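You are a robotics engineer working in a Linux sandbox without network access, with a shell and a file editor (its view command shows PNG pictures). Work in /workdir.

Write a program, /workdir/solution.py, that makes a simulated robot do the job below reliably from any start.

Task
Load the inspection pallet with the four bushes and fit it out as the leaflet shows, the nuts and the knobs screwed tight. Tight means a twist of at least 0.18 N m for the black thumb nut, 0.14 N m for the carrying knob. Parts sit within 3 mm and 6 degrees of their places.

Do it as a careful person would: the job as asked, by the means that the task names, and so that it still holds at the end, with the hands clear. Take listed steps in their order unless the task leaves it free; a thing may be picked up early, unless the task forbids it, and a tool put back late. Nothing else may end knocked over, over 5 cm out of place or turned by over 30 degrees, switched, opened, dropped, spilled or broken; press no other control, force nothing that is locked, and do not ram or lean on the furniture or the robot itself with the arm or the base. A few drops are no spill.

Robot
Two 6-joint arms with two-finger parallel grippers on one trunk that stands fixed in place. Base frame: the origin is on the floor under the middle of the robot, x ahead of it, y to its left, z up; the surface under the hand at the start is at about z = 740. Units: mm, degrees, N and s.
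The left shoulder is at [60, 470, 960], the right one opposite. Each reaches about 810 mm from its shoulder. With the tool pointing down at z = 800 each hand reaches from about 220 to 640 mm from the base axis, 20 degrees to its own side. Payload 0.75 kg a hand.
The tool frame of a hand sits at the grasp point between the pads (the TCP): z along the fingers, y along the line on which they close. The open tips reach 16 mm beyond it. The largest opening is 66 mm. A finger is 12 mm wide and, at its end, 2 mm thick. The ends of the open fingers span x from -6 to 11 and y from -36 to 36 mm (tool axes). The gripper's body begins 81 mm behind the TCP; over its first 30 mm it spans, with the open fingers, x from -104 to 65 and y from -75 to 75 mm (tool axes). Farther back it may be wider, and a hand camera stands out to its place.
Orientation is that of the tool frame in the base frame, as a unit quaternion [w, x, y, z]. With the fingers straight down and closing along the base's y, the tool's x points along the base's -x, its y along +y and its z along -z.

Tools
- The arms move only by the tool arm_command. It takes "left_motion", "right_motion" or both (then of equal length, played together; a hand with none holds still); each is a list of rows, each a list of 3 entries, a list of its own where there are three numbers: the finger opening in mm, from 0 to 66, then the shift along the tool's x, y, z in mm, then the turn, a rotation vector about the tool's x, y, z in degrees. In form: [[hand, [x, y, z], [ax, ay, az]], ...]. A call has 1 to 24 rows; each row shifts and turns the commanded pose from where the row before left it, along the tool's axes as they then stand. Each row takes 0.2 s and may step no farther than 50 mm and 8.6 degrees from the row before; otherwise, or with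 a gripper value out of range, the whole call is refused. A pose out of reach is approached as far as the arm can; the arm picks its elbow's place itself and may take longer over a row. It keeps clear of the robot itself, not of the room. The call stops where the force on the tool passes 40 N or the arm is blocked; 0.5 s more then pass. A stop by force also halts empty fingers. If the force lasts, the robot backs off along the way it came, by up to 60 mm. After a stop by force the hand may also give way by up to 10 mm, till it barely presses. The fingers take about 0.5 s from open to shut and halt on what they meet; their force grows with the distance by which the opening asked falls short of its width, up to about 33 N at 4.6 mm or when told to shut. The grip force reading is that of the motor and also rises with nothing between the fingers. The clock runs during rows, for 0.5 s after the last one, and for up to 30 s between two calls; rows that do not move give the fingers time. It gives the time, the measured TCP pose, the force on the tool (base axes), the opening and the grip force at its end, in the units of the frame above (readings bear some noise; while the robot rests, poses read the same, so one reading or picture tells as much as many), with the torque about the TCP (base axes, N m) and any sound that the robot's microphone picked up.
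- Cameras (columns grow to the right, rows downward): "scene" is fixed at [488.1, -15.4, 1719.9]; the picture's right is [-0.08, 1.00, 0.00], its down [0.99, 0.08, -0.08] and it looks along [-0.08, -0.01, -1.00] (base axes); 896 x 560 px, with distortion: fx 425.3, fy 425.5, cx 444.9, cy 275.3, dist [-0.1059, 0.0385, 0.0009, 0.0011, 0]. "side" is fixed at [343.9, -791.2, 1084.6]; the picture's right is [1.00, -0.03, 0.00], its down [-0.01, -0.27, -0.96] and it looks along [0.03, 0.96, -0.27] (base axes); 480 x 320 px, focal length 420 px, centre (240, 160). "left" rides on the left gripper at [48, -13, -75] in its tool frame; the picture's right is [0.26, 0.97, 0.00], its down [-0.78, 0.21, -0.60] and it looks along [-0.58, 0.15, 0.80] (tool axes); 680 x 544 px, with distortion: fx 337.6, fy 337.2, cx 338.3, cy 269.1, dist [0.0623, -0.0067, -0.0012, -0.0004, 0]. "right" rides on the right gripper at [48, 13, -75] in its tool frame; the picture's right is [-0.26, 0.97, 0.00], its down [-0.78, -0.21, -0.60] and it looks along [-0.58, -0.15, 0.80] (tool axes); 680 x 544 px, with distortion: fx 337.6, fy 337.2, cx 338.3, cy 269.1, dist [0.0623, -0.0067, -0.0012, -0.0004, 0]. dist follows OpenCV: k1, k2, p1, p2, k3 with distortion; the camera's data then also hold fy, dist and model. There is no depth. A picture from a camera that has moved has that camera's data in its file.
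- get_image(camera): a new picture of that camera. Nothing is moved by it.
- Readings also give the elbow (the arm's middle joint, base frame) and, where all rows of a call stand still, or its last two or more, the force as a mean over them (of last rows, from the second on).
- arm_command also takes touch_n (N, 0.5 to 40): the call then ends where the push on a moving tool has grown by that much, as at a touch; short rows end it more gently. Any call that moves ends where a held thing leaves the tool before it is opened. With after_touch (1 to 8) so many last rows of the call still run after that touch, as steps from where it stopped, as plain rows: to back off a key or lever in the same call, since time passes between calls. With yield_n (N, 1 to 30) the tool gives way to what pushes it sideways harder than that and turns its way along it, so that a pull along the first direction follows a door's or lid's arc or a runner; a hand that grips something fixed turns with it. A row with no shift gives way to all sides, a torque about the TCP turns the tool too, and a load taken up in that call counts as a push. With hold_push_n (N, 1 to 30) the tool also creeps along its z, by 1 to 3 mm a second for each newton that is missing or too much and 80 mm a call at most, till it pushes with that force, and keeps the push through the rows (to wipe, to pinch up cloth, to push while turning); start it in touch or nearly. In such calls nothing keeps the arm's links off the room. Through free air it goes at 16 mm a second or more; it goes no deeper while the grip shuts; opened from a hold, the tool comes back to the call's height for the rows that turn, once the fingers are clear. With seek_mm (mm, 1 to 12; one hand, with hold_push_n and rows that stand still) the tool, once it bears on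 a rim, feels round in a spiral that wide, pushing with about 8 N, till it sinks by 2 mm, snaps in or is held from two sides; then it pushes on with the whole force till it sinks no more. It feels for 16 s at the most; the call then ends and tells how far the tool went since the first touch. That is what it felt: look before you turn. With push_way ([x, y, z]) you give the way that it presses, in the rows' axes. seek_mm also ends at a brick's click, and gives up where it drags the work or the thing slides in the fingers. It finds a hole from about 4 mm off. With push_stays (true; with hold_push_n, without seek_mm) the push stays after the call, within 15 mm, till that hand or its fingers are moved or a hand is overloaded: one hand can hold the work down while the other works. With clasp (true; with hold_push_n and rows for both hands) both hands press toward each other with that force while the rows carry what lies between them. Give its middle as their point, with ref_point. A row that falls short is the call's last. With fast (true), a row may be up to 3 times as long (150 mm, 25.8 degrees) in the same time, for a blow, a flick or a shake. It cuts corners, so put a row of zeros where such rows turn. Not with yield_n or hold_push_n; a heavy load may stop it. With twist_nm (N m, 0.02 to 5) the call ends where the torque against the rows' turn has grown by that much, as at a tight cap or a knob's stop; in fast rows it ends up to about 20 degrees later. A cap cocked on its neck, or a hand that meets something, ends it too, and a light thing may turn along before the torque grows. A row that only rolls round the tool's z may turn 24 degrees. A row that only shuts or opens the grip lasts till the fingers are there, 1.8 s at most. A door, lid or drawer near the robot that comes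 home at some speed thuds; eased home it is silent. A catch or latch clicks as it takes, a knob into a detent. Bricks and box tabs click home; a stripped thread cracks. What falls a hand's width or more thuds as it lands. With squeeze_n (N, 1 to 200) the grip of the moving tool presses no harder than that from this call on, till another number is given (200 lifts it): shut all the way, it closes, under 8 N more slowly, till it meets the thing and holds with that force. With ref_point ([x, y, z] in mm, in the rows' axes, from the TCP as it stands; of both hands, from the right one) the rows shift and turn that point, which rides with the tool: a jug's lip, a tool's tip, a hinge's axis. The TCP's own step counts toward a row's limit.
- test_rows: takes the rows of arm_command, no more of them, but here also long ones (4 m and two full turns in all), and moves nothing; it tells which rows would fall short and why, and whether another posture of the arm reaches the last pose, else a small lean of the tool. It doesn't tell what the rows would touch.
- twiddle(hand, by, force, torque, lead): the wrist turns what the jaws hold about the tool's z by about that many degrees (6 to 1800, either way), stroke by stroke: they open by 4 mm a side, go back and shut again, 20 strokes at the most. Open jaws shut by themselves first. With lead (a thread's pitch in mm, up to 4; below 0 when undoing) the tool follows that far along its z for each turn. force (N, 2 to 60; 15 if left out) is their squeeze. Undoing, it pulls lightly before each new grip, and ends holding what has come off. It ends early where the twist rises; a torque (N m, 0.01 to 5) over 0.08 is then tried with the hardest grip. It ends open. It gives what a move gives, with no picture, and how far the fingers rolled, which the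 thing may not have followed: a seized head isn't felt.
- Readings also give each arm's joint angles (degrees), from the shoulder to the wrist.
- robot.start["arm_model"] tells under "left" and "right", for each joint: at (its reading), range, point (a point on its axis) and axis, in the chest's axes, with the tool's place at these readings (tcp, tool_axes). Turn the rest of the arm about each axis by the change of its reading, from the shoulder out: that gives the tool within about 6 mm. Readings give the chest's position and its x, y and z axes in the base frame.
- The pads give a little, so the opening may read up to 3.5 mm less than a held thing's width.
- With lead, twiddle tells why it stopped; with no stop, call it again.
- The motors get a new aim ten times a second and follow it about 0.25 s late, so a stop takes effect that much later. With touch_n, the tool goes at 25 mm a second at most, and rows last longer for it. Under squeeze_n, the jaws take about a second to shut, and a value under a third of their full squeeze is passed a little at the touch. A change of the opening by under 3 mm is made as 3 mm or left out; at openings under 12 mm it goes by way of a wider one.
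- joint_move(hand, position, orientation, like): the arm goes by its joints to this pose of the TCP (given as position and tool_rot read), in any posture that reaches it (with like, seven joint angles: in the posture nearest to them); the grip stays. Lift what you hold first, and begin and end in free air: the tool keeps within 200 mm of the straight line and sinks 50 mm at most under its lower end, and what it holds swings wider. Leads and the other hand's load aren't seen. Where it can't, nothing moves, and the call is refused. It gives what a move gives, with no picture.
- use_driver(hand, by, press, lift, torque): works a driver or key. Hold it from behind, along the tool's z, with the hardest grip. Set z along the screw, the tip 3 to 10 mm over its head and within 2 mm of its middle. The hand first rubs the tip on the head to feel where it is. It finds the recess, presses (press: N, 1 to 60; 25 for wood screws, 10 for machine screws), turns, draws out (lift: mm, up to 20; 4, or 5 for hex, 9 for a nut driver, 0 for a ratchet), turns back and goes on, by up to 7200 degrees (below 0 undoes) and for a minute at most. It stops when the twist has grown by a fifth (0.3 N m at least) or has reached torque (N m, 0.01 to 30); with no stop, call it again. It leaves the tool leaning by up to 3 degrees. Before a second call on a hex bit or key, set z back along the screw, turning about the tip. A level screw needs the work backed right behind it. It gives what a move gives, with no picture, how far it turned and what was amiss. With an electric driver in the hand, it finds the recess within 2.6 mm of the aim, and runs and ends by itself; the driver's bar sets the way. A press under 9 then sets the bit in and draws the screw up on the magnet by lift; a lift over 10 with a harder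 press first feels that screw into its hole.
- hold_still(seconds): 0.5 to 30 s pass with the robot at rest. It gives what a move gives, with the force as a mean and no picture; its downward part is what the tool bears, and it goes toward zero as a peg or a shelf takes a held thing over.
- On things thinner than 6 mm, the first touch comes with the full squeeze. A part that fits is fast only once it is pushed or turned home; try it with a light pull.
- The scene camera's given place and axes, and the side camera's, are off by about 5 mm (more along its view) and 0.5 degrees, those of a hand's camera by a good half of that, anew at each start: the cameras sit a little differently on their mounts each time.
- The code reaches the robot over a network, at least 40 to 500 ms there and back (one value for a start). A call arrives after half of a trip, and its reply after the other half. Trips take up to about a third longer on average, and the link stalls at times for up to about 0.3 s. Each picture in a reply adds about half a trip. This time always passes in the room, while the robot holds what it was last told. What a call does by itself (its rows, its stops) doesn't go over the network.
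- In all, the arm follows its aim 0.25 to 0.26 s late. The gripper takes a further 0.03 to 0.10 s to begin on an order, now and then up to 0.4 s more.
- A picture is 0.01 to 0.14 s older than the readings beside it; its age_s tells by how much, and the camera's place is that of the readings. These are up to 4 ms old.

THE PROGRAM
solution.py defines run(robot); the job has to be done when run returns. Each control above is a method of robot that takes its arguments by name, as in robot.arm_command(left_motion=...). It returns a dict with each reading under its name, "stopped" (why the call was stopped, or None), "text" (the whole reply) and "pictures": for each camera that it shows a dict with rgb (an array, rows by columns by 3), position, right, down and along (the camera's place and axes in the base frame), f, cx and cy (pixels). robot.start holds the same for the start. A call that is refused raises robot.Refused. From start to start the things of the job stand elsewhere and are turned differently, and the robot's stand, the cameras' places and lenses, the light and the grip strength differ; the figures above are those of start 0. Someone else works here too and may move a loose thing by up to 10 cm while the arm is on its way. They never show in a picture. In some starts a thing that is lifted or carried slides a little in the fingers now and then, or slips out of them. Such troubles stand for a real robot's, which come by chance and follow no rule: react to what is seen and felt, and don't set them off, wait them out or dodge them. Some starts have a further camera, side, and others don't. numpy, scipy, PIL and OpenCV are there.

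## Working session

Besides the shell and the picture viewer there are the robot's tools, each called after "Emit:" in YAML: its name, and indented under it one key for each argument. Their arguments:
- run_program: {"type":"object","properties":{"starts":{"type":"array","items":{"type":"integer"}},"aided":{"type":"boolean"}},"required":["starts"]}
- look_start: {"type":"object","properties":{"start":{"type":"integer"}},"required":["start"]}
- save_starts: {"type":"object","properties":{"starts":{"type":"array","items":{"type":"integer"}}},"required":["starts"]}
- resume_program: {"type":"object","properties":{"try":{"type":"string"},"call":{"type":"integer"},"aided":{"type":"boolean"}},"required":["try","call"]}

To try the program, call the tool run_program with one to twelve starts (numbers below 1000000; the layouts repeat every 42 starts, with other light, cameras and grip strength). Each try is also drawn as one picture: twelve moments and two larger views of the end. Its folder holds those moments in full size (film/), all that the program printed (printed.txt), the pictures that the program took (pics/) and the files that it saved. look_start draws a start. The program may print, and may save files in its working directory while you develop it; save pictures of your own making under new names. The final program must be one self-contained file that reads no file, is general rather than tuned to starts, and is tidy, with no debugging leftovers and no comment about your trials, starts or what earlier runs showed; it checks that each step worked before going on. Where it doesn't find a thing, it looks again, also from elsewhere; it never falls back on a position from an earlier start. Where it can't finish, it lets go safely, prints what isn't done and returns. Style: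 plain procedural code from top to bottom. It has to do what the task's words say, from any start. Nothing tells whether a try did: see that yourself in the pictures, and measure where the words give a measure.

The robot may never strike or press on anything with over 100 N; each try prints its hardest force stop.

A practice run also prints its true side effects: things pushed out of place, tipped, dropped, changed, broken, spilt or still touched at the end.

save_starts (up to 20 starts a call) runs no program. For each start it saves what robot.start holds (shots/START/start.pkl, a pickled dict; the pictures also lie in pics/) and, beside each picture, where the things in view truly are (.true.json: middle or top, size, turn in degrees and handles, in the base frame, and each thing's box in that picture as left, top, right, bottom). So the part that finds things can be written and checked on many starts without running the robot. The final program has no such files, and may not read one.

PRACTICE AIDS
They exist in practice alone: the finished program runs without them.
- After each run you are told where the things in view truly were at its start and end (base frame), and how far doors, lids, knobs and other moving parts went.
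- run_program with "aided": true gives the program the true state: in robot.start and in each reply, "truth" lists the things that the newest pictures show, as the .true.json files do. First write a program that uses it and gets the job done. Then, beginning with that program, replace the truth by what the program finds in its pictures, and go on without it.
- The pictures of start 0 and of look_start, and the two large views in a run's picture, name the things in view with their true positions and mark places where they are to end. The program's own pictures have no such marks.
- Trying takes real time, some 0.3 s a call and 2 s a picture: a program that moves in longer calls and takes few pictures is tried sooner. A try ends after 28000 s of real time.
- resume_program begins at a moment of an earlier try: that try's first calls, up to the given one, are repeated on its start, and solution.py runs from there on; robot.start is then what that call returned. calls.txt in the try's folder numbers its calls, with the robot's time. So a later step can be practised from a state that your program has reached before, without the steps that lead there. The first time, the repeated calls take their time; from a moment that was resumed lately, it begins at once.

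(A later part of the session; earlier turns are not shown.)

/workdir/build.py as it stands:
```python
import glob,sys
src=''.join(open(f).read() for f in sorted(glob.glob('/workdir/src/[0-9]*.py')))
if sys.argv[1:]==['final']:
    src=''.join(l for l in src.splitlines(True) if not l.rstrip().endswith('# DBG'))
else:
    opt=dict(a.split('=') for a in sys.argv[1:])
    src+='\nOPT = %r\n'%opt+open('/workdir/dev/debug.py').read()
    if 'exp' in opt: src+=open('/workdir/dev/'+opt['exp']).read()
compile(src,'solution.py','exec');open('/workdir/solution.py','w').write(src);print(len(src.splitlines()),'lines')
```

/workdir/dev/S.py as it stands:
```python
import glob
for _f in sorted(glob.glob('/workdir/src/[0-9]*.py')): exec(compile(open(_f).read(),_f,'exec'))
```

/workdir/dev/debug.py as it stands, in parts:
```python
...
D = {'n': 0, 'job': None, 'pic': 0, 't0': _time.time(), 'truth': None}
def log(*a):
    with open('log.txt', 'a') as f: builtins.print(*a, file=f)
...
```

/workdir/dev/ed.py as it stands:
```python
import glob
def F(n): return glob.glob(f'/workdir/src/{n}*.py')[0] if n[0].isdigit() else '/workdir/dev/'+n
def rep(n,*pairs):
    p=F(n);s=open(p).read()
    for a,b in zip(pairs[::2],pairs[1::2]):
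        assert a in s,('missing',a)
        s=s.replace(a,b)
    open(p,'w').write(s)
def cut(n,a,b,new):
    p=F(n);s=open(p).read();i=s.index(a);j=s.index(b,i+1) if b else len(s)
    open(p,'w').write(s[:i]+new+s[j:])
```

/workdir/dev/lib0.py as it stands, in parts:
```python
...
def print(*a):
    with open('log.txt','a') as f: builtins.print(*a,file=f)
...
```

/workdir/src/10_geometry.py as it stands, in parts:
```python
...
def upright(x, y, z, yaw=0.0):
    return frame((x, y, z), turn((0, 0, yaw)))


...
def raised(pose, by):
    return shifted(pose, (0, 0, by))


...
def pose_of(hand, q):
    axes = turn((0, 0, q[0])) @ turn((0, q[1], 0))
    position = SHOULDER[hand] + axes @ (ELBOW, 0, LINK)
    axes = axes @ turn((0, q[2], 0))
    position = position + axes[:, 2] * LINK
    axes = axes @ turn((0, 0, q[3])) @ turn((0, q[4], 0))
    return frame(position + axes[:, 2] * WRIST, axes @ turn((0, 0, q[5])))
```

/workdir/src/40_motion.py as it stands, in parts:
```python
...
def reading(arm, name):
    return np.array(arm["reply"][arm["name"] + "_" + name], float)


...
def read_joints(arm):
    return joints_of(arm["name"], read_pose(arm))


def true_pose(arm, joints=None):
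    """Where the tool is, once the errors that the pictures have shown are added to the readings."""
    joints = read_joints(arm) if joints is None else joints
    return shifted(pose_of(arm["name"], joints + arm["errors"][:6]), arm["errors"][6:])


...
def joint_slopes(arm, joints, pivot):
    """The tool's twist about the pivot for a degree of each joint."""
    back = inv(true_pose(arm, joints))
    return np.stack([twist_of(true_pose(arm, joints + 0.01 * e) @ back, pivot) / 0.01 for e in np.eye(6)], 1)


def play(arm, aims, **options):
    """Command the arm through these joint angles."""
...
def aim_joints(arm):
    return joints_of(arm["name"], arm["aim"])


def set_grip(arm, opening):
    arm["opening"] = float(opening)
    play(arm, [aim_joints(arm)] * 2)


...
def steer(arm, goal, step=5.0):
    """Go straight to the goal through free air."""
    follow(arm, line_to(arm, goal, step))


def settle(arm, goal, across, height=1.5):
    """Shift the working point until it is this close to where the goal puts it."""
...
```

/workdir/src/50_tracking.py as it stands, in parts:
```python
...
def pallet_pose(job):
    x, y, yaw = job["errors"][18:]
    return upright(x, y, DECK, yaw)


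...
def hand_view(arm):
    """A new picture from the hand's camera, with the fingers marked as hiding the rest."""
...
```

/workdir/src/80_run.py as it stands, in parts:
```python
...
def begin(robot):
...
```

```bash
cd /workdir; grep -E "^S|!|Trace|Error" runs/012_start2/log.txt | sed "s/  */ /g; s/\.0,/,/g; s/\.0\]/]/g; s/'pallet', //; s/, 777//; s/'mb nut', //; s/\[ /[/g; s/ \]/]/g; s/, ('mb nut.*//" | cut -c1-230 | grep -v "S pic"
```

```text
S 374 593.1 [-44.02 3.37 64.19] F [-4.9 -1.5 11.1] T [-0.13 0.16 -0.04] g 24.8/20 lead [0.39 1.38 0.05 -0.13 -1.19 0.12] J6 -2.2 [([453, -228], -88, 0), ([451, -186, 814], -34, 0)]
S relax 375 594.8 [-44.01 2.98 64.68] F [-3.2 -2.2 -2.2] T [0.04 -0.07 0.] g 24.8/20 lead [0.32 0.1 -0.53 -0.08 -0.5 -0.04] J6 -2.2 [([453, -228], -88, 0), ([451, -186, 814], -34, 0)]
S first 376 599.1 [-38.23 0.19 64.3] F [-1.3 -2.2 0.5] T [-0.08 0.18 0.03] g 24.8/20 lead [0.41 0.15 -0.59 -0.1 -0.66 0.43] J6 118.4 [([453, -228], -88, 0), ([451, -186, 814], -153, 0)]
S lat [0.8 0.6 -0.] 1 377 600.4 [-38.25 0.2 64.32] F [-5.2 -3.7 0.1] T [0. 0.05 0.02] g 24.8/20 lead [0.36 0.34 -0.93 0.02 -0.47 0.33] J6 118.5 [([453, -228], -88, 0), ([451, -186, 814], -153, 0)]
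S lat [0.8 0.6 -0.] 2 378 601.7 [-38.23 0.19 64.3] F [-8.1 -6. -2.6] T [0.03 -0.07 0.05] g 24.8/20 lead [0.41 0.5 -1.22 -0.11 -0.37 0.44] J6 118.4 [([453, -228], -88, 0), ([451, -186, 814], -153, 0)]
S lat [0.8 0.6 -0.] 3 379 603.0 [-38.24 0.21 64.42] F [-9.6 -6.3 -2.1] T [0.08 -0.12 0.02] g 24.8/20 lead [0.35 0.63 -1.44 0.05 -0.36 0.31] J6 118.5 [([453, -228], -88, 0), ([451, -186, 814], -153, 0)]
S lat [0.8 0.6 -0.] 4 380 604.3 [-38.31 0.23 64.4] F [-10.5 -8.2 -1.6] T [0.09 -0.14 0.02] g 24.8/19 lead [0.37 0.65 -1.48 -0.02 -0.6 0.27] J6 118.6 [([453, -228], -88, 0), ([451, -186, 814], -153, 0)]
S lat [0.8 0.6 -0.] 6 381 605.6 [-38.38 0.36 64.31] F [-14.2 -9.8 0.2] T [0.09 -0.11 0.03] g 24.8/20 lead [0.33 0.76 -1.71 0.07 -0.81 0.19] J6 118.7 [([453, -228], -88, 0), ([451, -186, 814], -153, 0)]
S lat [0.8 0.6 -0.] 3 382 606.9 [-38.37 0.46 64.31] F [-5.5 -4.1 2.9] T [-0.12 0.22 0.01] g 24.8/20 lead [0.34 0.22 -0.72 0.08 -1.26 0.18] J6 118.7 [([453, -228], -88, 0), ([451, -186, 814], -153, 0)]
S lat [0.8 0.6 -0.] 0 383 608.2 [-38.3 0.42 64.2] F [-0.5 0. 4.9] T [-0.1 0.22 -0.01] g 24.8/20 lead [0.38 -0.09 -0.16 -0.01 -1.17 0.26] J6 118.6 [([453, -228], -88, 0), ([451, -186, 814], -153, 0)]
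S lat [0.8 0.6 -0.] -2 384 609.5 [-38.36 0.19 64.11] F [2.1 0.9 3.1] T [-0.14 0.29 0.05] g 24.8/20 lead [0.36 -0.13 -0.1 -0. -0.71 0.09] J6 118.7 [([453, -228], -88, 0), ([451, -186, 814], -153, 0)]
S lat [0.8 0.6 -0.] -4 385 610.8 [-38.31 0.05 64.13] F [4.9 2.8 2.3] T [-0.08 0.25 0.04] g 25.0/20 lead [0.36 -0.17 -0.04 0. -0.27 0.09] J6 118.7 [([453, -228], -88, 0), ([451, -186, 814], -153, 0)]
S lat [0.8 0.6 -0.] -6 386 612.1 [-38.16 -0.08 64.04] F [7.3 5. 0.5] T [-0.08 0.26 0.02] g 25.0/20 lead [0.35 -0.27 0.13 0.04 0.03 -0.01] J6 118.8 [([453, -228], -88, 0), ([451, -186, 814], -153, 0)]
S lat [0.8 0.6 -0.] -3 387 613.4 [-38.26 -0.17 64.14] F [0. 0.4 -6.1] T [0.09 -0.16 -0.01] g 25.0/20 lead [0.34 0.25 -0.81 0.03 0.45 -0.01] J6 118.8 [([453, -228], -88, 0), ([451, -186, 814], -153, 0)]
S lat [0.8 0.6 -0.] 0 388 614.6 [-38.31 -0.04 64.23] F [-6. -3.8 -4.3] T [0.08 -0.15 -0.03] g 25.0/20 lead [0.34 0.47 -1.19 0.02 0.14 -0.09] J6 118.9 [([453, -228], -88, 0), ([451, -186, 814], -153, 0)]
S lat [-0.6 0.8 0.] 1 389 615.9 [-38.31 -0.04 64.23] F [-6. -3.3 -3.9] T [0.08 -0.12 -0.02] g 25.0/20 lead [0.46 0.47 -1.19 0.02 0.13 0.03] J6 118.9 [([453, -228], -88, 0), ([451, -186, 814], -153, 0)]
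S lat [-0.6 0.8 0.] 2 390 617.2 [-38.4 -0.02 64.23] F [-7.2 -5.7 -3.7] T [0.09 -0.11 0.] g 25.0/20 lead [0.56 0.4 -1.05 0.05 -0.05 0.11] J6 119.0 [([453, -228], -88, 0), ([451, -186, 814], -153, 0)]
S lat [-0.6 0.8 0.] 3 391 618.5 [-38.37 -0.02 64.21] F [-6.6 -5.7 -4.7] T [0.11 -0.11 0.04] g 24.8/20 lead [0.71 0.32 -0.91 -0.05 -0.25 0.15] J6 119.0 [([453, -228], -88, 0), ([451, -186, 814], -153, 0)]
S lat [-0.6 0.8 0.] 4 392 619.8 [-38.39 0.09 64.23] F [-4.1 -4.3 -4.4] T [0.09 -0.05 0.01] g 24.8/20 lead [0.79 0.32 -0.91 0.08 -0.23 0.17] J6 119.1 [([453, -228], -88, 0), ([451, -186, 814], -153, 0)]
S lat [-0.6 0.8 0.] 6 393 621.1 [-38.38 0. 64.23] F [-3.9 -4.7 -3.] T [0.11 -0.03 0.02] g 24.8/20 lead [1.01 0.27 -0.82 0.11 -0.39 0.21] J6 119.3 [([453, -228], -88, 0), ([451, -186, 814], -153, 0)]
S lat [-0.6 0.8 0.] 3 394 622.5 [-38.38 0.1 64.23] F [-4.5 -4. -2.4] T [0.08 -0.1 -0.05] g 24.8/20 lead [0.66 0.25 -0.79 0.11 -0.39 -0.14] J6 119.3 [([453, -228], -88, 0), ([451, -186, 814], -153, 0)]
S lat [-0.6 0.8 0.] 0 395 623.7 [-38.38 0.1 64.23] F [-4.7 -2.8 -0.6] T [0.06 -0.13 -0.04] g 25.0/20 lead [0.31 0.25 -0.79 0.12 -0.38 -0.5] J6 119.3 [([453, -228], -88, 0), ([451, -186, 814], -153, 0)]
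S lat [-0.6 0.8 0.] -2 396 625.0 [-38.38 0.09 64.23] F [-4.1 -2.2 -1.9] T [0. -0.16 0.] g 25.0/20 lead [0.08 0.32 -0.91 0.09 -0.21 -0.47] J6 119.1 [([453, -228], -88, 0), ([451, -186, 814], -153, 0)]
S lat [-0.6 0.8 0.] -4 397 626.3 [-38.38 0.19 64.23] F [-4.3 -1.7 -2.2] T [-0.01 -0.13 -0.01] g 24.8/20 lead [-0.15 0.31 -0.89 0.09 -0.21 -0.54] J6 118.9 [([453, -228], -88, 0), ([451, -186, 814], -153, 0)]
S lat [-0.6 0.8 0.] -6 398 627.6 [-38.38 0.19 64.13] F [-4.2 -2.2 -1.4] T [-0.01 -0.12 0.] g 24.8/20 lead [-0.39 0.3 -0.9 0.1 -0.19 -0.45] J6 118.6 [([453, -228], -88, 0), ([451, -186, 814], -153, 0)]
S lat [-0.6 0.8 0.] -3 399 628.9 [-38.38 0.19 64.23] F [-4. -2.7 -2.3] T [0.05 -0.15 0.03] g 24.8/20 lead [-0.03 0.3 -0.88 0.09 -0.22 -0.09] J6 118.6 [([453, -228], -88, 0), ([451, -186, 814], -153, 0)]
S lat [-0.6 0.8 0.] 0 400 630.2 [-38.38 0.19 64.23] F [-4.7 -3.3 -1.3] T [0.07 -0.09 0.05] g 24.8/19 lead [0.32 0.3 -0.88 0.09 -0.24 0.27] J6 118.6 [([453, -228], -88, 0), ([451, -186, 814], -153, 0)]
S lat [0. 0. 1.] 1 401 631.5 [-38.38 0.19 64.23] F [-3.9 -4.6 -2.9] T [0.03 -0.1 0.04] g 24.8/20 lead [0.32 0.21 -0.92 0.08 -0.1 0.27] J6 118.6 [([453, -228], -88, 0), ([451, -186, 814], -153, 0)]
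S lat [0. 0. 1.] 2 402 632.8 [-38.36 0.09 64.21] F [-3.9 -2.3 -4.2] T [0.06 -0.08 0.01] g 24.8/20 lead [0.35 0.04 -0.84 -0.01 -0.15 0.26] J6 118.6 [([453, -228], -88, 0), ([451, -186, 814], -153, 0)]
S lat [0. 0. 1.] 3 403 634.1 [-38.36 0.09 64.31] F [-2.3 -1.2 -6.4] T [0.07 -0.13 0.04] g 24.8/20 lead [0.35 -0.04 -0.88 -0.02 -0.03 0.27] J6 118.6 [([453, -228], -88, 0), ([451, -186, 814], -153, 0)]
S lat [0. 0. 1.] 4 404 635.4 [-38.36 -0.01 64.32] F [-2. -1.9 -7.8] T [0.06 -0.13 0.02] g 24.8/20 lead [0.35 -0.12 -0.96 -0.02 0.12 0.27] J6 118.6 [([453, -228], -88, 0), ([451, -186, 814], -153, 0)]
S lat [0. 0. 1.] 6 405 636.7 [-38.36 -0.1 64.42] F [0. -0.6 -10.7] T [0.05 -0.12 0.02] g 24.8/20 lead [0.33 -0.35 -0.95 0.01 0.24 0.16] J6 118.7 [([453, -228], -88, 0), ([451, -186, 814], -153, 0)]
S lat [0. 0. 1.] 3 406 638.0 [-38.36 0. 64.32] F [-0.6 -0.2 -7.1] T [-0.05 0.13 0.] g 24.8/20 lead [0.34 -0.09 -0.79 0.01 -0.18 0.16] J6 118.7 [([453, -228], -88, 0), ([451, -186, 814], -153, 0)]
S lat [0. 0. 1.] 0 407 639.3 [-38.36 0.09 64.21] F [-0.9 -1.7 -1.5] T [-0.08 0.21 0.03] g 24.8/20 lead [0.35 0.23 -0.75 -0.01 -0.43 0.18] J6 118.7 [([453, -228], -88, 0), ([451, -186, 814], -153, 0)]
S lat [0. 0. 1.] -2 408 640.6 [-38.46 0.19 64.21] F [-3.5 -2.5 2.4] T [-0.09 0.3 0.04] g 24.8/20 lead [0.35 0.4 -0.62 -0. -0.73 0.16] J6 118.7 [([453, -228], -88, 0), ([451, -186, 814], -153, 0)]
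S lat [0. 0. 1.] -4 409 641.9 [-38.46 0.29 64.11] F [-3.9 -3.3 6.5] T [-0.12 0.3 -0.03] g 24.8/20 lead [0.36 0.57 -0.52 0. -1. 0.16] J6 118.6 [([453, -228], -88, 0), ([451, -186, 814], -153, 0)]
S lat [0. 0. 1.] -6 410 643.2 [-38.47 0.4 64.13] F [-5.5 -5. 8.3] T [-0.15 0.32 0.01] g 25.0/20 lead [0.32 0.76 -0.44 0.13 -1.25 -0.04] J6 118.8 [([453, -228], -88, 0), ([451, -186, 814], -153, 0)]
S lat [0. 0. 1.] -3 411 644.5 [-38.47 0.3 64.13] F [-2.8 -1.9 5.9] T [-0.08 0.18 0.] g 25.0/20 lead [0.31 0.49 -0.59 0.13 -0.82 -0.03] J6 118.8 [([453, -228], -88, 0), ([451, -186, 814], -153, 0)]
S lat [0. 0. 1.] 0 412 645.8 [-38.46 0.19 64.21] F [-4.8 -2.8 -0.3] T [0.06 -0.11 0.01] g 24.8/19 lead [0.35 0.21 -0.71 -0.01 -0.45 0.09] J6 118.7 [([453, -228], -88, 0), ([451, -186, 814], -153, 0)]
S back 418 660.0 [-41.62 -0.52 65.35] F [0.2 -0.2 -0.8] T [0.08 -0.08 0.02] g 37.8/0 lead [0.3 -0.2 -0.04 -0.14 -0.49 0.03] J6 -151.9 [([453, -228], -88, 0), ([451, -186, 814], -153, 0)]
S shut 419 661.3 [-41.92 -0.61 65.45] F [1.5 1. 0.2] T [0.01 -0.04 -0.01] g 24.8/20 lead [0.27 -0.2 -0.01 -0.14 -0.51 -0.] J6 -151.8 [([453, -228], -88, 0), ([451, -186, 814], -152, 0)]
S stroke True 421 670.7 [-41.48 -0.17 64.81] F [3.9 3.8 0.1] T [0.01 -0.03 0.03] g 24.8/20 lead [0.42 0.02 -0.34 -0.26 0. 0.3] J6 147.8 [([453, -228], -88, 0), ([451, -186, 813], -92, 0)]
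S back 433 692.8 [-42.71 1.34 63.7] F [3.5 2.2 0.5] T [-0.07 0.13 0.03] g 37.8/0 lead [0.39 -0.01 -0.01 -0.06 -0.25 0.14] J6 -151.6 [([453, -228], -88, 0), ([451, -186, 813], -92, 0)
S shut 434 694.0 [-42.3 1.24 63.71] F [0. -0.9 0.7] T [0.11 -0.14 0.] g 25.0/20 lead [0.41 -0.05 0.06 -0.01 -0.45 0.13] J6 -151.6 [([453, -228], -88, 0), ([451, -186, 813], -91, 0)
S stroke True 436 703.4 [-43.21 0.3 62.64] F [1.8 1. 0.1] T [0.01 0.04 0.04] g 25.0/20 lead [0.31 0.08 -0.11 -0.27 -0.45 0.29] J6 148.0 [([453, -228], -88, 0), ([451, -186, 812], -31, 0)
S back 443 718.7 [-42.19 -0.34 64.48] F [0.1 0.3 -0.2] T [-0.07 0.15 -0.03] g 37.9/0 lead [0.27 0.32 -0.34 0.07 -0.53 -0.2] J6 -151.0 [([453, -228], -88, 0), ([451, -186, 812], -32, 0)
S shut 444 720.0 [-42.09 -0.06 64.48] F [1.6 1.4 0.1] T [-0.02 0.08 -0.01] g 25.0/20 lead [0.32 0.38 -0.46 0.02 -0.33 -0.13] J6 -151.1 [([453, -227], -88, 0), ([451, -185, 812], -31, 0)
S stroke True 446 729.4 [-42.13 -0.06 63.61] F [-3.6 -2.8 0.7] T [0.11 -0.12 0.03] g 25.0/20 lead [0.26 0.28 -0.35 0.14 -0.45 -0.25] J6 149.1 [([453, -227], -88, 0), ([451, -185, 811], 29, 0)
S back 452 743.9 [-42.17 -0.39 61.83] F [1.6 0.2 -0.8] T [0. 0.1 0.] g 38.0/0 lead [0.16 -0.04 -0.44 -0.06 -0.25 -0.2] J6 -151.7 [([453, -227], -88, 0), ([451, -185, 811], 29, 0)
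S shut 453 745.2 [-42.06 -0.3 61.93] F [-2.1 0. 0.] T [0.05 -0.12 -0.03] g 24.8/20 lead [0.18 -0.04 -0.42 -0.05 -0.27 -0.19] J6 -151.7 [([453, -227], -88, 0), ([451, -185, 811], 29, 0)
S stroke True 455 754.6 [-42.11 -0.34 61.11] F [-0.7 0.3 0.4] T [0.04 -0.06 0.04] g 24.8/20 lead [0.14 -0.13 -0.17 0.05 -0.62 -0.12] J6 148.6 [([453, -227], -88, 0), ([451, -185, 810], 90, 0)
S back 462 770.5 [-42.07 -0.09 60.06] F [4.2 3.3 -0.6] T [-0.04 0.13 -0.01] g 37.8/0 lead [0.4 -0.02 -0.06 -0.21 -0.41 0.07] J6 -151.8 [([453, -227], -88, 0), ([451, -185, 810], 90, 0)
S shut 463 771.8 [-41.98 0.01 60.07] F [3.6 1.8 -0.6] T [-0.14 0.12 -0.02] g 25.0/20 lead [0.39 0.03 -0.16 -0.15 -0.27 0.04] J6 -151.7 [([453, -227], -88, 0), ([451, -185, 810], 90, 0)
S stroke True 465 781.2 [-42.08 -0.03 58.97] F [3.9 2.5 -0.6] T [-0.07 0.15 0.01] g 25.0/20 lead [0.41 0.04 -0.04 -0.27 -0.5 0.04] J6 147.8 [([453, -227], -88, 0), ([451, -185, 809], 150, 0)
S back 471 794.9 [-42.17 -0.1 60.11] F [3.5 2.1 -0.3] T [-0.05 0.1 -0.01] g 38.0/0 lead [0.3 0.04 0.09 -0.07 -0.53 0.01] J6 -151.5 [([453, -227], -88, 0), ([451, -185, 809], 150, 0)
S shut 472 796.2 [-41.97 -0.31 60.11] F [-0.6 0.3 0.8] T [0.07 -0.16 -0.02] g 25.0/20 lead [0.31 0.09 -0. -0.07 -0.49 0.02] J6 -151.5 [([453, -227], -88, 0), ([451, -185, 809], 150, 0)
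S stroke True 474 805.7 [-41.77 -0.07 59.28] F [3. 2.8 2.2] T [0.01 0. 0.02] g 25.0/20 lead [0.34 0.14 -0.02 -0.05 -0.39 0.27] J6 147.9 [([453, -227], -88, 0), ([451, -185, 809], -149, 0)
S back 482 822.6 [-42. 0.93 61.43] F [-1.8 -1.3 -0.3] T [-0.02 0.11 0.01] g 38.0/0 lead [0.48 0.05 -0.02 -0.19 -0.74 0.27] J6 -151.8 [([453, -227], -88, 0), ([451, -185, 809], -149, 0)
S shut 483 823.9 [-42.32 0.94 61.44] F [-3.5 -0.4 -0.5] T [0.06 0. -0.04] g 24.8/19 lead [0.43 0.08 -0.07 -0.12 -0.61 0.19] J6 -151.7 [([453, -228], -88, 0), ([451, -186, 809], -149, 0)
S stroke True 485 834.1 [-43.22 0.32 60.44] F [1.1 0.3 0.4] T [-0.1 -0.12 0.1] g 24.8/20 lead [0.27 -0.05 0.06 -0.03 -0.91 0.75] J6 148.2 [([453, -228], -88, 0), ([451, -186, 808], -82, 0)
S back 489 845.3 [-41.62 0.05 60.56] F [0.2 0.6 -0.5] T [-0.06 0.11 -0.03] g 37.8/0 lead [0.51 0.24 -0.24 -0.22 -0.63 0.08] J6 -151.4 [([453, -228], -88, 0), ([451, -186, 808], -82, 0)
S shut 490 846.5 [-42.04 -0.03 60.57] F [-1.9 -1.1 0.3] T [0.11 -0.06 -0.03] g 25.0/20 lead [0.44 0.27 -0.29 -0.15 -0.5 0.09] J6 -151.5 [([453, -228], -88, 0), ([451, -186, 808], -82, 0)
 ! 491 arm_command stopped in row 11 (right hand): the torque grew by the amount asked; the commanded pose is now the measured one ['stopped in row 11 (right hand): the torque grew by the amount asked; the commanded pose is now th
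S stroke False 491 851.9 [-34.03 2.41 60.49] F [1.3 0. 4.8] T [-0.05 0.09 -0.13] g 22.6/20 lead [0. 0. 0. 0. 0. 0.] J6 -74.1 [([453, -228], -88, 0), ([451, -186, 808], -90, 0)
S more 493 853.5 [-34.04 2.42 60.51] F [0.6 -0.1 3.6] T [-0.06 0.13 0.17] g 22.4/20 lead [-0.04 0.03 -0.05 0.12 0.07 2.49] J6 -73.6 [([453, -228], -88, 0), ([451, -186, 808], -91, 0)
S more 494 854.8 [-33.32 2.02 60.7] F [-0.2 -1.5 1.8] T [-0.08 0.18 0.08] g 21.7/20 lead [0.01 -0.02 0.07 0.1 -0.32 1.87] J6 -70.0 [([453, -228], -88, 0), ([451, -186, 808], -91, 0)
S more 495 856.1 [-32.82 1.71 60.7] F [-2.9 -3. 2.4] T [0.04 -0.03 0.12] g 21.1/20 lead [0.03 0.03 -0.02 0.11 -0.35 2.28] J6 -67.4 [([453, -228], -88, 0), ([451, -186, 808], -91, 0)
S more 496 857.6 [-32.22 1.51 60.52] F [-2.8 -2.1 3.6] T [0. 0.01 0.1] g 20.5/20 lead [0.02 0.01 -0.02 0.27 -0.47 1.69] J6 -63.8 [([453, -228], -88, 0), ([451, -186, 808], -91, 0)
S more 497 858.9 [-31.73 1.2 60.42] F [-2.9 -2.5 7.3] T [0. 0.2 0.17] g 19.8/20 lead [0.05 0.05 -0.11 0.28 -0.49 2.12] J6 -61.2 [([453, -228], -88, 0), ([451, -186, 808], -91, 0)
S more 498 860.2 [-31.33 0.4 60.63] F [-5.1 -5.4 5.1] T [-0.03 0.16 0.16] g 19.2/20 lead [0.03 0.11 -0.18 0.3 -0.67 2.25] J6 -58.3 [([453, -228], -88, 0), ([451, -186, 808], -91, 0)
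S more 499 861.5 [-30.73 -0.11 60.53] F [-4.9 -5.8 5.8] T [0.06 0.14 0.11] g 18.4/20 lead [0.05 0.11 -0.22 0.31 -0.82 2.03] J6 -55.1 [([453, -228], -88, 0), ([451, -186, 808], -92, 0)
S more 500 862.8 [-30.32 -0.79 60.72] F [-5.1 -5.2 5.1] T [-0.06 0.16 0.11] g 17.5/20 lead [0.04 0.09 -0.14 0.32 -1.18 1.84] J6 -51.9 [([453, -228], -88, 0), ([451, -186, 808], -92, 0)
S more 501 864.1 [-30.04 -1.1 60.74] F [-10. -7. 5.3] T [0.02 0.12 0.22] g 17.0/20 lead [0.02 0.19 -0.31 0.41 -1.05 2.59] J6 -49.7 [([453, -228], -88, 0), ([451, -186, 808], -92, 0)
S more 502 865.4 [-29.73 -1.69 60.63] F [-10.4 -7.9 9.5] T [0.03 0.11 0.17] g 15.7/20 lead [0.02 0.11 -0.2 0.39 -1.39 2.02] J6 -46.1 [([453, -227], -88, 0), ([451, -185, 808], -92, 0)
S more 503 866.7 [-29.43 -2.29 60.62] F [-9. -7.5 10.5] T [-0.08 0.31 0.14] g 14.8/20 lead [0.02 0.11 -0.2 0.35 -1.58 2.1] J6 -43.2 [([453, -227], -88, 0), ([451, -185, 808], -92, 0)
S more 504 868.0 [-29.15 -3.09 60.64] F [-12.4 -10. 12.5] T [0. 0.1 0.11] g 13.7/20 lead [-0.03 0.2 -0.38 0.42 -1.56 2.08] J6 -40.2 [([453, -227], -88, 0), ([451, -185, 808], -92, 0)
S more 505 869.2 [-28.96 -3.77 60.74] F [-12.1 -9.6 10.3] T [0. 0.09 0.14] g 12.4/20 lead [-0.08 0.22 -0.39 0.48 -1.75 1.88] J6 -37.0 [([453, -227], -88, 0), ([452, -185, 808], -92, 0)
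S more 506 870.6 [-29.07 -4.47 60.73] F [-14.5 -10.6 12.9] T [-0.01 0.09 0.15] g 10.7/20 lead [-0.11 0.26 -0.47 0.4 -1.79 1.75] J6 -33.8 [([453, -227], -88, 0), ([452, -185, 808], -92, 0)
S more 507 871.9 [-29.19 -5.25 60.84] F [-17.6 -11.5 8.6] T [0. 0.02 0.1] g 9.2/20 lead [-0.19 0.25 -0.44 0.44 -2.01 1.75] J6 -30.8 [([453, -227], -88, 0), ([452, -185, 808], -92, 0)
S more 508 873.2 [-29.59 -5.15 60.83] F [-13. -9.4 12.9] T [-0.14 0.21 0.17] g 8.2/19 lead [-0.2 0.29 -0.5 0.37 -1.84 2.1] J6 -28.2 [([454, -227], -89, 0), ([453, -185, 808], -92, 0)
S more 509 874.5 [-30.21 -5.35 60.82] F [-13.4 -9.5 12.2] T [-0.13 0.27 0.12] g 6.2/19 lead [-0.24 0.35 -0.62 0.29 -1.63 1.76] J6 -24.9 [([454, -226], -89, 0), ([453, -184, 808], -92, 0)
S more 510 875.9 [-30.71 -5.83 60.71] F [-13.6 -8.8 14.9] T [-0.11 0.18 0.16] g 5.0/20 lead [-0.29 0.32 -0.59 0.2 -1.7 1.53] J6 -21.6 [([454, -226], -89, 0), ([454, -184, 808], -92, 0)
S more 511 877.1 [-30.91 -6.62 60.89] F [-17.9 -11.9 9.3] T [-0.09 -0.03 0.08] g 3.7/20 lead [-0.32 0.32 -0.55 0.08 -1.92 1.47] J6 -18.6 [([455, -226], -89, 0), ([454, -184, 808], -91, 0)
 ! 512 arm_command stopped in row 3 (right hand): the held thing left the tool; the commanded pose is now the measured one ['stopped in row 3 (right hand): the held thing left the tool; the commanded pose is now the measured one']
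S more 512 878.6 [-30.7 -6.44 61.18] F [-3.4 -2.4 0.6] T [0.09 -0.12 -0.03] g 0.0/16 lead [-0.26 0.37 -0.57 0.01 -1.91 1.64] J6 -15.7 [([455, -225], -89, 0), ([455, -183, 808], -91, 0)
S more 513 880.0 [-30.8 -6.44 61.07] F [1.1 0.2 4.1] T [-0.08 0.13 0.03] g 0.0/16 lead [-0.24 0.37 -0.6 -0.06 -1.84 2.28] J6 -13.4 [([455, -225], -89, 0), ([455, -183, 808], -91, 0)
S more 514 881.3 [-30.8 -6.73 61.07] F [-0.8 -0.1 3.3] T [-0.04 0.02 0.06] g 0.0/16 lead [-0.27 0.36 -0.59 -0.04 -1.93 2.01] J6 -10.1 [([455, -225], -89, 0), ([455, -183, 808], -91, 0)
S more 515 882.5 [-30.91 -6.94 61.06] F [-3.8 -1.8 3.1] T [0.05 -0.04 0.05] g 0.0/16 lead [-0.27 0.4 -0.66 -0.12 -1.86 2.36] J6 -7.5 [([455, -225], -89, 0), ([455, -183, 808], -91, 0)
S more 516 884.0 [-30.93 -7.34 60.97] F [-1.2 -1.8 2.7] T [0.01 0.01 0.09] g 0.0/16 lead [-0.31 0.46 -0.8 -0.08 -1.76 2.11] J6 -4.2 [([455, -225], -89, 0), ([455, -183, 808], -91, 0)
```

```bash
cd /workdir; ls runs/012_start2 | grep job; cat > dev/t_k.py <<'EOF'
import sys,re; sys.path.insert(0,'/workdir/dev')
exec(open('/workdir/dev/S.py').read())
np.set_printoptions(suppress=True,precision=3,linewidth=200)
L=[];T=[]
arm={'name':'right','errors':np.zeros(9)}
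for l in open('/workdir/runs/012_start2/log.txt'):
    if not l.startswith('S ') or 'pic' in l or 'False' in l: continue
    g=lambda k: np.array(re.search(k+r' \[([^\]]*)\]',l).group(1).split(),float)
    q=np.array([34.8,36,84,3.9,60.2,float(re.search(r'J6 (\S+)',l).group(1))])
    J=joint_slopes(arm,q,pose_of('right',q)[:3,3]); J[:3]*=180/np.pi/1000
    L.append(g('lead')); T.append(np.r_[-J.T@np.r_[g('F'),g('T')],g('F'),g('T')])
L=np.array(L);T=np.array(T)
A=np.c_[L,np.ones(len(L))]
for j in range(12):
    c=np.linalg.lstsq(A,T[:,j],rcond=None)[0]; print(j,c,'res',np.std(A@c-T[:,j]).round(3),'of',np.std(T[:,j]).round(3))
EOF
python3 dev/t_k.py
cat > dev/e_nut2.py <<'EOF'

def tr(*words):
    return [(t['centre'], t['yaw']) for t in D['truth'] or [] if any(w in t['name'] for w in words)][:1]
def experiment(robot):
    job = begin(robot); arm = job['arms'][1]; seat = job['open'][0]; D['n'] = 482
    arm['aim'] = pose_of('right', read_joints(arm) + [0.48, 0.05, -0.02, -0.19, -0.74, 0.27]); arm['opening'] = 38.
    def show(tag): log(tag, D['n'], (inv(pallet_pose(job)) @ true_pose(arm))[:3, 3].round(1), 'Tz %.2f' % reading(arm, 'wrist_torque')[2], 'g %.1f' % reading(arm, 'opening'), 'lead %.2f' % (aim_joints(arm) - read_joints(arm))[5], 'J6 %.1f' % read_joints(arm)[5], tr('nut'))
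    def roll(a, still=2): play(arm, [aim_joints(arm) + (0, 0, 0, 0, 0, a)] * still)
    hand_view(arm); home = true_pose(arm)
    set_grip(arm, 0); show('S shut')
    roll(200); show('S')
    for k in range(8): roll(8); show('S')
    for k in range(20): roll(3); show('S')
    for way, dz in ((1, 0), (1, 3), (1, -3), (-1, 0)):
        set_grip(arm, 38)
        goal = raised(home @ upright(0, 0, 0, 250), dz - 1)
        steer(arm, goal, 30); settle(arm, goal, 0.6, 0.7); set_grip(arm, 0); show('S shut')
        for k in range(12): roll(way * 1.0); show('S')
EOF
python3 build.py exp=e_nut2.py resume=/workdir/runs/012_start2/job_0492.pkl
```

```text
job_0492.pkl
0 [ 0.707 -0.302 -0.04   0.213  0.015  0.157 -0.225] res 0.276 of 0.323
1 [-1.121  2.446  3.574  2.347 -1.177 -0.083  0.73 ] res 0.846 of 2.047
2 [-1.404  0.474  3.578 -4.233  0.512 -0.116  1.414] res 0.947 of 1.865
3 [ 0.195 -0.161 -0.159  0.204  0.024  0.081 -0.09 ] res 0.099 of 0.132
4 [-0.632 -0.661  1.087 -4.095  0.894 -0.051  0.725] res 0.57 of 1.261
5 [-0.005 -0.028 -0.007  0.118  0.017  0.048  0.016] res 0.027 of 0.059
6 [ -1.426  -2.768   5.111 -15.655   3.285   0.028   2.811] res 2.525 of 5.146
7 [ -2.854  -1.19    3.836 -12.325   2.336  -0.503   2.589] res 1.657 of 3.709
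8 [-1.329  6.052  5.889 10.909 -3.792 -0.099  0.456] res 1.959 of 5.052
9 [ 0.048 -0.036 -0.081  0.001  0.04   0.02  -0.033] res 0.062 of 0.074
10 [ 0.132  0.052  0.163  0.139 -0.078  0.011  0.01 ] res 0.113 of 0.142
11 [-0.001 -0.025  0.003  0.125  0.012  0.048  0.017] res 0.028 of 0.061
1142 lines
```

Emit:
resume_program:
  try: "012_start2"
  call: 482
  aided: true

```text
start 2: the program ran to its end; ended at 974 s after 118 calls; force stops 0; side effects: ip nut0 is still touched; picture: runs/013_start2/film.png
truly, at the start (base frame, mm): inspection pallet middle [452.0, -228.0, 777.0], turned -88.0 degrees; blue mandrel middle [358.0, -396.0, 764.0], turned 90.0 degrees; turned bush middle [313.0, -208.0, 751.0], turned -64.0 degrees; blue mandrel middle [358.0, -450.0, 764.0], turned 90.0 degrees; turned bush middle [314.0, -119.0, 751.0], turned -17.0 degrees; blue mandrel middle [412.0, -396.0, 764.0], turned 90.0 degrees; turned bush middle [503.0, -64.0, 751.0], turned 93.0 degrees; blue mandrel middle [412.0, -450.0, 764.0], turned 90.0 degrees; turned bush middle [470.0, 22.0, 751.0], turned -118.0 degrees; datum ball middle [466.0, -396.0, 771.0], turned 90.0 degrees; datum ball middle [466.0, -450.0, 771.0], turned 90.0 degrees; datum ball middle [520.0, -396.0, 771.0], turned 90.0 degrees; bridge clamp middle [309.0, 30.0, 745.0], turned 60.0 degrees; bridge clamp middle [353.0, -41.0, 745.0], turned -139.0 degrees; black thumb nut middle [417.0, -56.0, 747.0], turned -21.0 degrees; carrying knob middle [372.0, -536.0, 760.0], turned -126.0 degrees
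truly, at the end (base frame, mm): inspection pallet middle [453.0, -228.0, 777.0], turned -88.0 degrees; blue mandrel middle [416.0, -187.0, 765.0], turned 97.0 degrees; turned bush middle [415.0, -187.0, 780.0], turned -72.0 degrees; blue mandrel middle [418.0, -270.0, 765.0], turned 104.0 degrees; turned bush middle [488.0, -184.0, 780.0], turned -38.0 degrees; turned bush middle [490.0, -268.0, 780.0], turned 74.0 degrees; blue mandrel middle [490.0, -268.0, 765.0], turned 111.0 degrees; turned bush middle [419.0, -270.0, 780.0], turned 151.0 degrees; datum ball middle [466.0, -396.0, 771.0], turned 90.0 degrees; datum ball middle [466.0, -450.0, 771.0], turned 89.0 degrees; datum ball middle [520.0, -396.0, 771.0], turned 90.0 degrees; bridge clamp middle [452.0, -185.0, 796.0], turned 92.0 degrees; bridge clamp middle [455.0, -269.0, 796.0], turned -88.0 degrees; black thumb nut middle [451.0, -186.0, 808.0], turned 114.0 degrees; carrying knob middle [372.0, -536.0, 760.0], turned -126.0 degrees; black thumb nut middle [309.0, -283.0, 747.0], turned 179.0 degrees
```

```bash
cd /workdir; grep -E "^S|!|Trace|Error" runs/013_start2/log.txt | sed "s/  */ /g; s/\.0,/,/g; s/\.0\]/]/g; s/\[ /[/g; s/ \]/]/g; s/\[(\[.*, \(80.\)\]/\1/" | cut -c1-200
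```

```text
S shut 484 [-42.3 0.7 61.6] Tz -0.04 g 24.8 lead 0.19 J6 -151.7 809, -149.0)]
 ! 485 arm_command None ['right hand out of reach, approached as far as the arm can: row 2 (row 2: joint 6 at its end (1 is at the shoulder); short by 1.0 mm and 16.0 degrees)']
S 485 [-42.8 0.7 61.7] Tz -0.02 g 24.8 lead 223.36 J6 -174.9 809, -126.0)]
S 486 [-42.6 0.8 61.7] Tz 0.03 g 24.8 lead 224.35 J6 -167.9 809, -133.0)]
S 487 [-42.5 0.8 61.6] Tz 0.03 g 24.8 lead 224.42 J6 -159.9 809, -141.0)]
S 488 [-42.4 0.9 61.6] Tz 0.03 g 24.8 lead 224.22 J6 -151.7 809, -149.0)]
S 489 [-42.3 0.8 61.6] Tz 0.01 g 24.8 lead 224.17 J6 -143.7 809, -157.0)]
S 490 [-42.2 0.9 61.5] Tz 0.01 g 24.8 lead 224.20 J6 -135.7 809, -165.0)]
S 491 [-42.1 0.8 61.5] Tz 0.03 g 24.8 lead 224.16 J6 -127.7 808, -173.0)]
S 492 [-42. 0.8 61.5] Tz 0.03 g 24.8 lead 224.08 J6 -119.6 808, 179.0)]
S 493 [-41.9 0.8 61.5] Tz 0.01 g 24.8 lead 224.35 J6 -111.9 808, 171.0)]
S 494 [-41.9 0.7 61.5] Tz -0.03 g 24.8 lead 224.39 J6 -108.9 808, 168.0)]
S 495 [-41.9 0.7 61.5] Tz 0.02 g 24.8 lead 224.37 J6 -105.9 808, 165.0)]
S 496 [-41.8 0.7 61.5] Tz 0.02 g 24.8 lead 224.31 J6 -102.8 808, 162.0)]
S 497 [-41.8 0.6 61.4] Tz 0.02 g 24.8 lead 224.35 J6 -99.9 808, 159.0)]
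S 498 [-41.8 0.6 61.4] Tz 0.00 g 24.8 lead 224.35 J6 -96.9 808, 156.0)]
S 499 [-41.8 0.6 61.4] Tz 0.02 g 24.8 lead 224.14 J6 -93.7 808, 153.0)]
S 500 [-41.7 0.5 61.4] Tz 0.03 g 24.8 lead 224.25 J6 -90.8 808, 150.0)]
S 501 [-41.7 0.5 61.4] Tz -0.02 g 24.8 lead 224.19 J6 -87.7 808, 147.0)]
S 502 [-41.7 0.5 61.4] Tz -0.01 g 24.8 lead 223.98 J6 -84.5 808, 144.0)]
S 503 [-41.7 0.4 61.4] Tz -0.01 g 24.8 lead 224.12 J6 -81.6 808, 141.0)]
S 504 [-41.3 0.4 61.3] Tz 0.03 g 24.8 lead 224.04 J6 -78.6 808, 138.0)]
S 505 [-41.2 0.4 61.3] Tz 0.03 g 24.8 lead 224.19 J6 -75.7 808, 135.0)]
S 506 [-41.2 0.3 61.3] Tz -0.04 g 24.8 lead 224.09 J6 -72.6 808, 132.0)]
S 507 [-41.2 0.3 61.3] Tz -0.06 g 24.8 lead 223.96 J6 -69.5 808, 129.0)]
S 508 [-41.3 0.3 61.3] Tz -0.01 g 24.8 lead 224.10 J6 -66.6 808, 126.0)]
S 509 [-41.2 0.2 61.3] Tz 0.03 g 24.8 lead 224.12 J6 -63.6 808, 123.0)]
S 510 [-41.3 0.2 61.3] Tz 0.02 g 24.8 lead 224.19 J6 -60.7 808, 120.0)]
S 511 [-41.2 0.1 61.3] Tz 0.02 g 24.8 lead 224.22 J6 -57.7 808, 117.0)]
S 512 [-41.2 0.1 61.3] Tz 0.03 g 24.8 lead 224.10 J6 -54.6 808, 114.0)]
S 513 [-41.3 0.1 61.2] Tz 0.03 g 24.8 lead 223.98 J6 -51.5 808, 111.0)]
 ! 516 arm_command None ['right hand out of reach, approached as far as the arm can: row 7 (row 7: joint 6 at its end (1 is at the shoulder); short by 1.0 mm and 7.0 degrees)']
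 ! 517 arm_command None ['right hand out of reach, approached as far as the arm can: row 1 (row 1: joint 6 at its end (1 is at the shoulder); short by 1.0 mm and 7.0 degrees)']
S shut 525 [-41.6 0. 60.] Tz -0.03 g 25.0 lead -0.11 J6 175.3 808, 111.0)]
S 526 [-41.5 0.1 60.] Tz 0.07 g 25.0 lead 1.12 J6 175.1 808, 111.0)]
S 527 [-41.5 0.1 60.1] Tz 0.00 g 25.0 lead 1.97 J6 175.2 808, 111.0)]
S 528 [-41.5 0.3 60.1] Tz 0.06 g 25.0 lead 3.01 J6 175.2 808, 110.0)]
S 529 [-41.4 0.2 60.1] Tz 0.06 g 25.0 lead 4.01 J6 175.2 808, 110.0)]
S 530 [-41.4 0.2 60.2] Tz 0.04 g 25.0 lead -354.89 J6 175.1 808, 110.0)]
S 531 [-41.4 0.2 60.2] Tz 0.10 g 25.1 lead -353.89 J6 175.1 808, 110.0)]
S 532 [-41.3 0.3 60.] Tz 0.05 g 25.1 lead -352.89 J6 175.1 808, 109.0)]
S 533 [-41.2 0.3 60.] Tz 0.03 g 25.1 lead -351.89 J6 175.1 808, 109.0)]
S 534 [-41.1 0.5 59.9] Tz 0.09 g 25.1 lead -350.88 J6 175.1 808, 109.0)]
S 535 [-41.1 0.5 59.9] Tz 0.06 g 25.1 lead -349.88 J6 175.1 808, 109.0)]
S 536 [-41. 0.6 59.7] Tz 0.07 g 25.2 lead -348.98 J6 175.2 808, 108.0)]
S 537 [-41. 0.6 59.7] Tz 0.05 g 25.2 lead -348.02 J6 175.2 808, 108.0)]
S shut 548 [-40.2 1.3 62.6] Tz -0.05 g 25.4 lead 11.41 J6 12.4 808, 126.0)]
S 549 [-40.2 1.3 62.6] Tz 0.03 g 25.4 lead 11.87 J6 12.9 808, 125.0)]
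S 550 [-40.2 1.3 62.6] Tz 0.03 g 25.4 lead 11.67 J6 14.1 808, 124.0)]
S 551 [-40.2 1.3 62.6] Tz 0.08 g 25.4 lead 12.21 J6 14.6 808, 124.0)]
S 552 [-40.2 1.3 62.7] Tz 0.03 g 25.4 lead 11.90 J6 15.9 808, 123.0)]
S 553 [-40.2 1.3 62.7] Tz 0.07 g 25.4 lead 11.72 J6 17.1 808, 121.0)]
S 554 [-40.2 1.3 62.7] Tz 0.02 g 25.4 lead 12.05 J6 17.7 808, 121.0)]
S 555 [-40.2 1.3 62.7] Tz 0.07 g 25.4 lead 11.75 J6 19.0 808, 119.0)]
S 556 [-40.2 1.3 62.7] Tz 0.03 g 25.4 lead 11.89 J6 19.9 808, 118.0)]
S 557 [-40.2 1.3 62.8] Tz 0.01 g 25.4 lead 11.92 J6 20.9 808, 117.0)]
S 558 [-40.2 1.3 62.8] Tz 0.05 g 25.3 lead 11.63 J6 22.2 808, 116.0)]
S 559 [-40.2 1.3 62.8] Tz 0.03 g 25.3 lead 11.85 J6 22.9 808, 116.0)]
S 560 [-40.2 1.3 62.8] Tz -0.02 g 25.3 lead 11.66 J6 24.1 808, 114.0)]
S shut 568 [-41. 0.4 57.5] Tz -0.01 g 25.4 lead 12.45 J6 55.6 808, 114.0)]
S 569 [-40.9 0.3 57.5] Tz 0.00 g 25.4 lead 13.05 J6 55.9 808, 114.0)]
S 570 [-41. 0.4 57.5] Tz 0.00 g 25.4 lead 12.89 J6 57.1 808, 113.0)]
S 571 [-41. 0.2 57.5] Tz 0.05 g 25.4 lead 13.23 J6 57.8 808, 112.0)]
S 572 [-40.9 0.3 57.5] Tz 0.01 g 25.4 lead 13.30 J6 58.7 808, 111.0)]
S 573 [-40.9 0.3 57.5] Tz 0.04 g 25.4 lead 13.19 J6 59.8 808, 110.0)]
S 574 [-40.9 0.2 57.5] Tz 0.03 g 25.4 lead 13.09 J6 60.9 808, 109.0)]
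S 575 [-40.9 0.3 57.5] Tz 0.02 g 25.4 lead 12.99 J6 62.0 808, 108.0)]
S 576 [-40.9 0.3 57.4] Tz 0.02 g 25.4 lead 13.02 J6 63.0 808, 107.0)]
S 577 [-40.8 0.3 57.5] Tz -0.02 g 25.4 lead 13.13 J6 63.9 808, 106.0)]
S 578 [-40.8 0.2 57.5] Tz 0.02 g 25.4 lead 13.19 J6 64.8 808, 105.0)]
S 579 [-40.9 0.2 57.5] Tz 0.00 g 25.4 lead 12.97 J6 66.0 808, 104.0)]
S 580 [-40.8 0.2 57.5] Tz 0.02 g 25.4 lead 13.08 J6 66.9 808, 103.0)]
S shut 588 [-41.9 0.3 60.9] Tz -0.02 g 25.0 lead 11.85 J6 79.0 808, 103.0)]
S 589 [-41.9 0.3 60.9] Tz -0.02 g 25.0 lead 11.63 J6 78.2 808, 104.0)]
S 590 [-41.9 0.3 60.9] Tz -0.01 g 25.0 lead 11.47 J6 77.4 808, 104.0)]
S 591 [-41.8 0.3 60.9] Tz -0.03 g 25.0 lead 11.61 J6 76.3 808, 106.0)]
S 592 [-41.8 0.3 60.9] Tz -0.03 g 25.0 lead 11.37 J6 75.5 808, 106.0)]
S 593 [-41.8 0.3 60.9] Tz 0.00 g 25.0 lead 11.47 J6 74.4 808, 107.0)]
S 594 [-41.9 0.3 60.9] Tz -0.01 g 25.0 lead 11.57 J6 73.3 808, 108.0)]
S 595 [-41.9 0.3 60.9] Tz -0.02 g 25.0 lead 11.19 J6 72.7 808, 109.0)]
S 596 [-41.9 0.3 60.9] Tz -0.06 g 25.0 lead 11.44 J6 71.4 808, 110.0)]
S 597 [-41.9 0.4 60.9] Tz -0.03 g 25.0 lead 11.29 J6 70.6 808, 111.0)]
S 598 [-41.9 0.4 60.9] Tz -0.04 g 25.0 lead 11.49 J6 69.4 808, 112.0)]
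S 599 [-41.9 0.4 60.9] Tz -0.02 g 25.0 lead 11.48 J6 68.4 808, 113.0)]
S 600 [-41.9 0.4 60.9] Tz -0.02 g 25.0 lead 11.27 J6 67.6 808, 114.0)]
```

```bash
cd /workdir; python3 - <<'EOF'
import sys; sys.path.insert(0,'dev')
from ed import *
cut('e_nut2.py',"    roll(200)",None,'''    roll(110); roll(110); show('S')
    for k in range(5): roll(8); show('S')
    for k in range(18): roll(3); show('S')
    for way, dz in ((1, 0), (1, 3), (1, -3), (-1, 0)):
        set_grip(arm, 38)
        goal = raised(home @ upright(0, 0, 0, 250), dz - 1)
        steer(arm, goal, 30); settle(arm, goal, 0.6, 0.7); set_grip(arm, 0); show('S shut')
        for k in range(10): roll(way * 1.2); show('S')
''')
EOF
python3 build.py exp=e_nut2.py resume=/workdir/runs/012_start2/job_0492.pkl
```

```text
1142 lines
```

Emit:
resume_program:
  try: "012_start2"
  call: 482
  aided: true

```text
start 2: the program ran to its end; ended at 943 s after 100 calls; force stops 0; side effects: ip nut0 is still touched; picture: runs/014_start2/film.png
truly, at the start (base frame, mm): inspection pallet middle [452.0, -228.0, 777.0], turned -88.0 degrees; blue mandrel middle [358.0, -396.0, 764.0], turned 90.0 degrees; turned bush middle [313.0, -208.0, 751.0], turned -64.0 degrees; blue mandrel middle [358.0, -450.0, 764.0], turned 90.0 degrees; turned bush middle [314.0, -119.0, 751.0], turned -17.0 degrees; blue mandrel middle [412.0, -396.0, 764.0], turned 90.0 degrees; turned bush middle [503.0, -64.0, 751.0], turned 93.0 degrees; blue mandrel middle [412.0, -450.0, 764.0], turned 90.0 degrees; turned bush middle [470.0, 22.0, 751.0], turned -118.0 degrees; datum ball middle [466.0, -396.0, 771.0], turned 90.0 degrees; datum ball middle [466.0, -450.0, 771.0], turned 90.0 degrees; datum ball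 middle [520.0, -396.0, 771.0], turned 90.0 degrees; bridge clamp middle [309.0, 30.0, 745.0], turned 60.0 degrees; bridge clamp middle [353.0, -41.0, 745.0], turned -139.0 degrees; black thumb nut middle [417.0, -56.0, 747.0], turned -21.0 degrees; carrying knob middle [372.0, -536.0, 760.0], turned -126.0 degrees
truly, at the end (base frame, mm): inspection pallet middle [453.0, -227.0, 777.0], turned -88.0 degrees; blue mandrel middle [416.0, -187.0, 765.0], turned 97.0 degrees; turned bush middle [416.0, -187.0, 780.0], turned -72.0 degrees; turned bush middle [488.0, -184.0, 780.0], turned -38.0 degrees; turned bush middle [490.0, -268.0, 780.0], turned 74.0 degrees; blue mandrel middle [490.0, -268.0, 765.0], turned 111.0 degrees; turned bush middle [419.0, -270.0, 780.0], turned 150.0 degrees; datum ball middle [466.0, -396.0, 771.0], turned 90.0 degrees; datum ball middle [466.0, -450.0, 771.0], turned 89.0 degrees; datum ball middle [520.0, -396.0, 771.0], turned 90.0 degrees; bridge clamp middle [452.0, -186.0, 796.0], turned 92.0 degrees; bridge clamp middle [455.0, -269.0, 796.0], turned -88.0 degrees; black thumb nut middle [451.0, -185.0, 808.0], turned -91.0 degrees; carrying knob middle [372.0, -536.0, 760.0], turned -126.0 degrees; black thumb nut middle [309.0, -283.0, 747.0], turned 179.0 degrees; carrying knob middle [275.0, -427.0, 760.0], turned -87.0 degrees
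```

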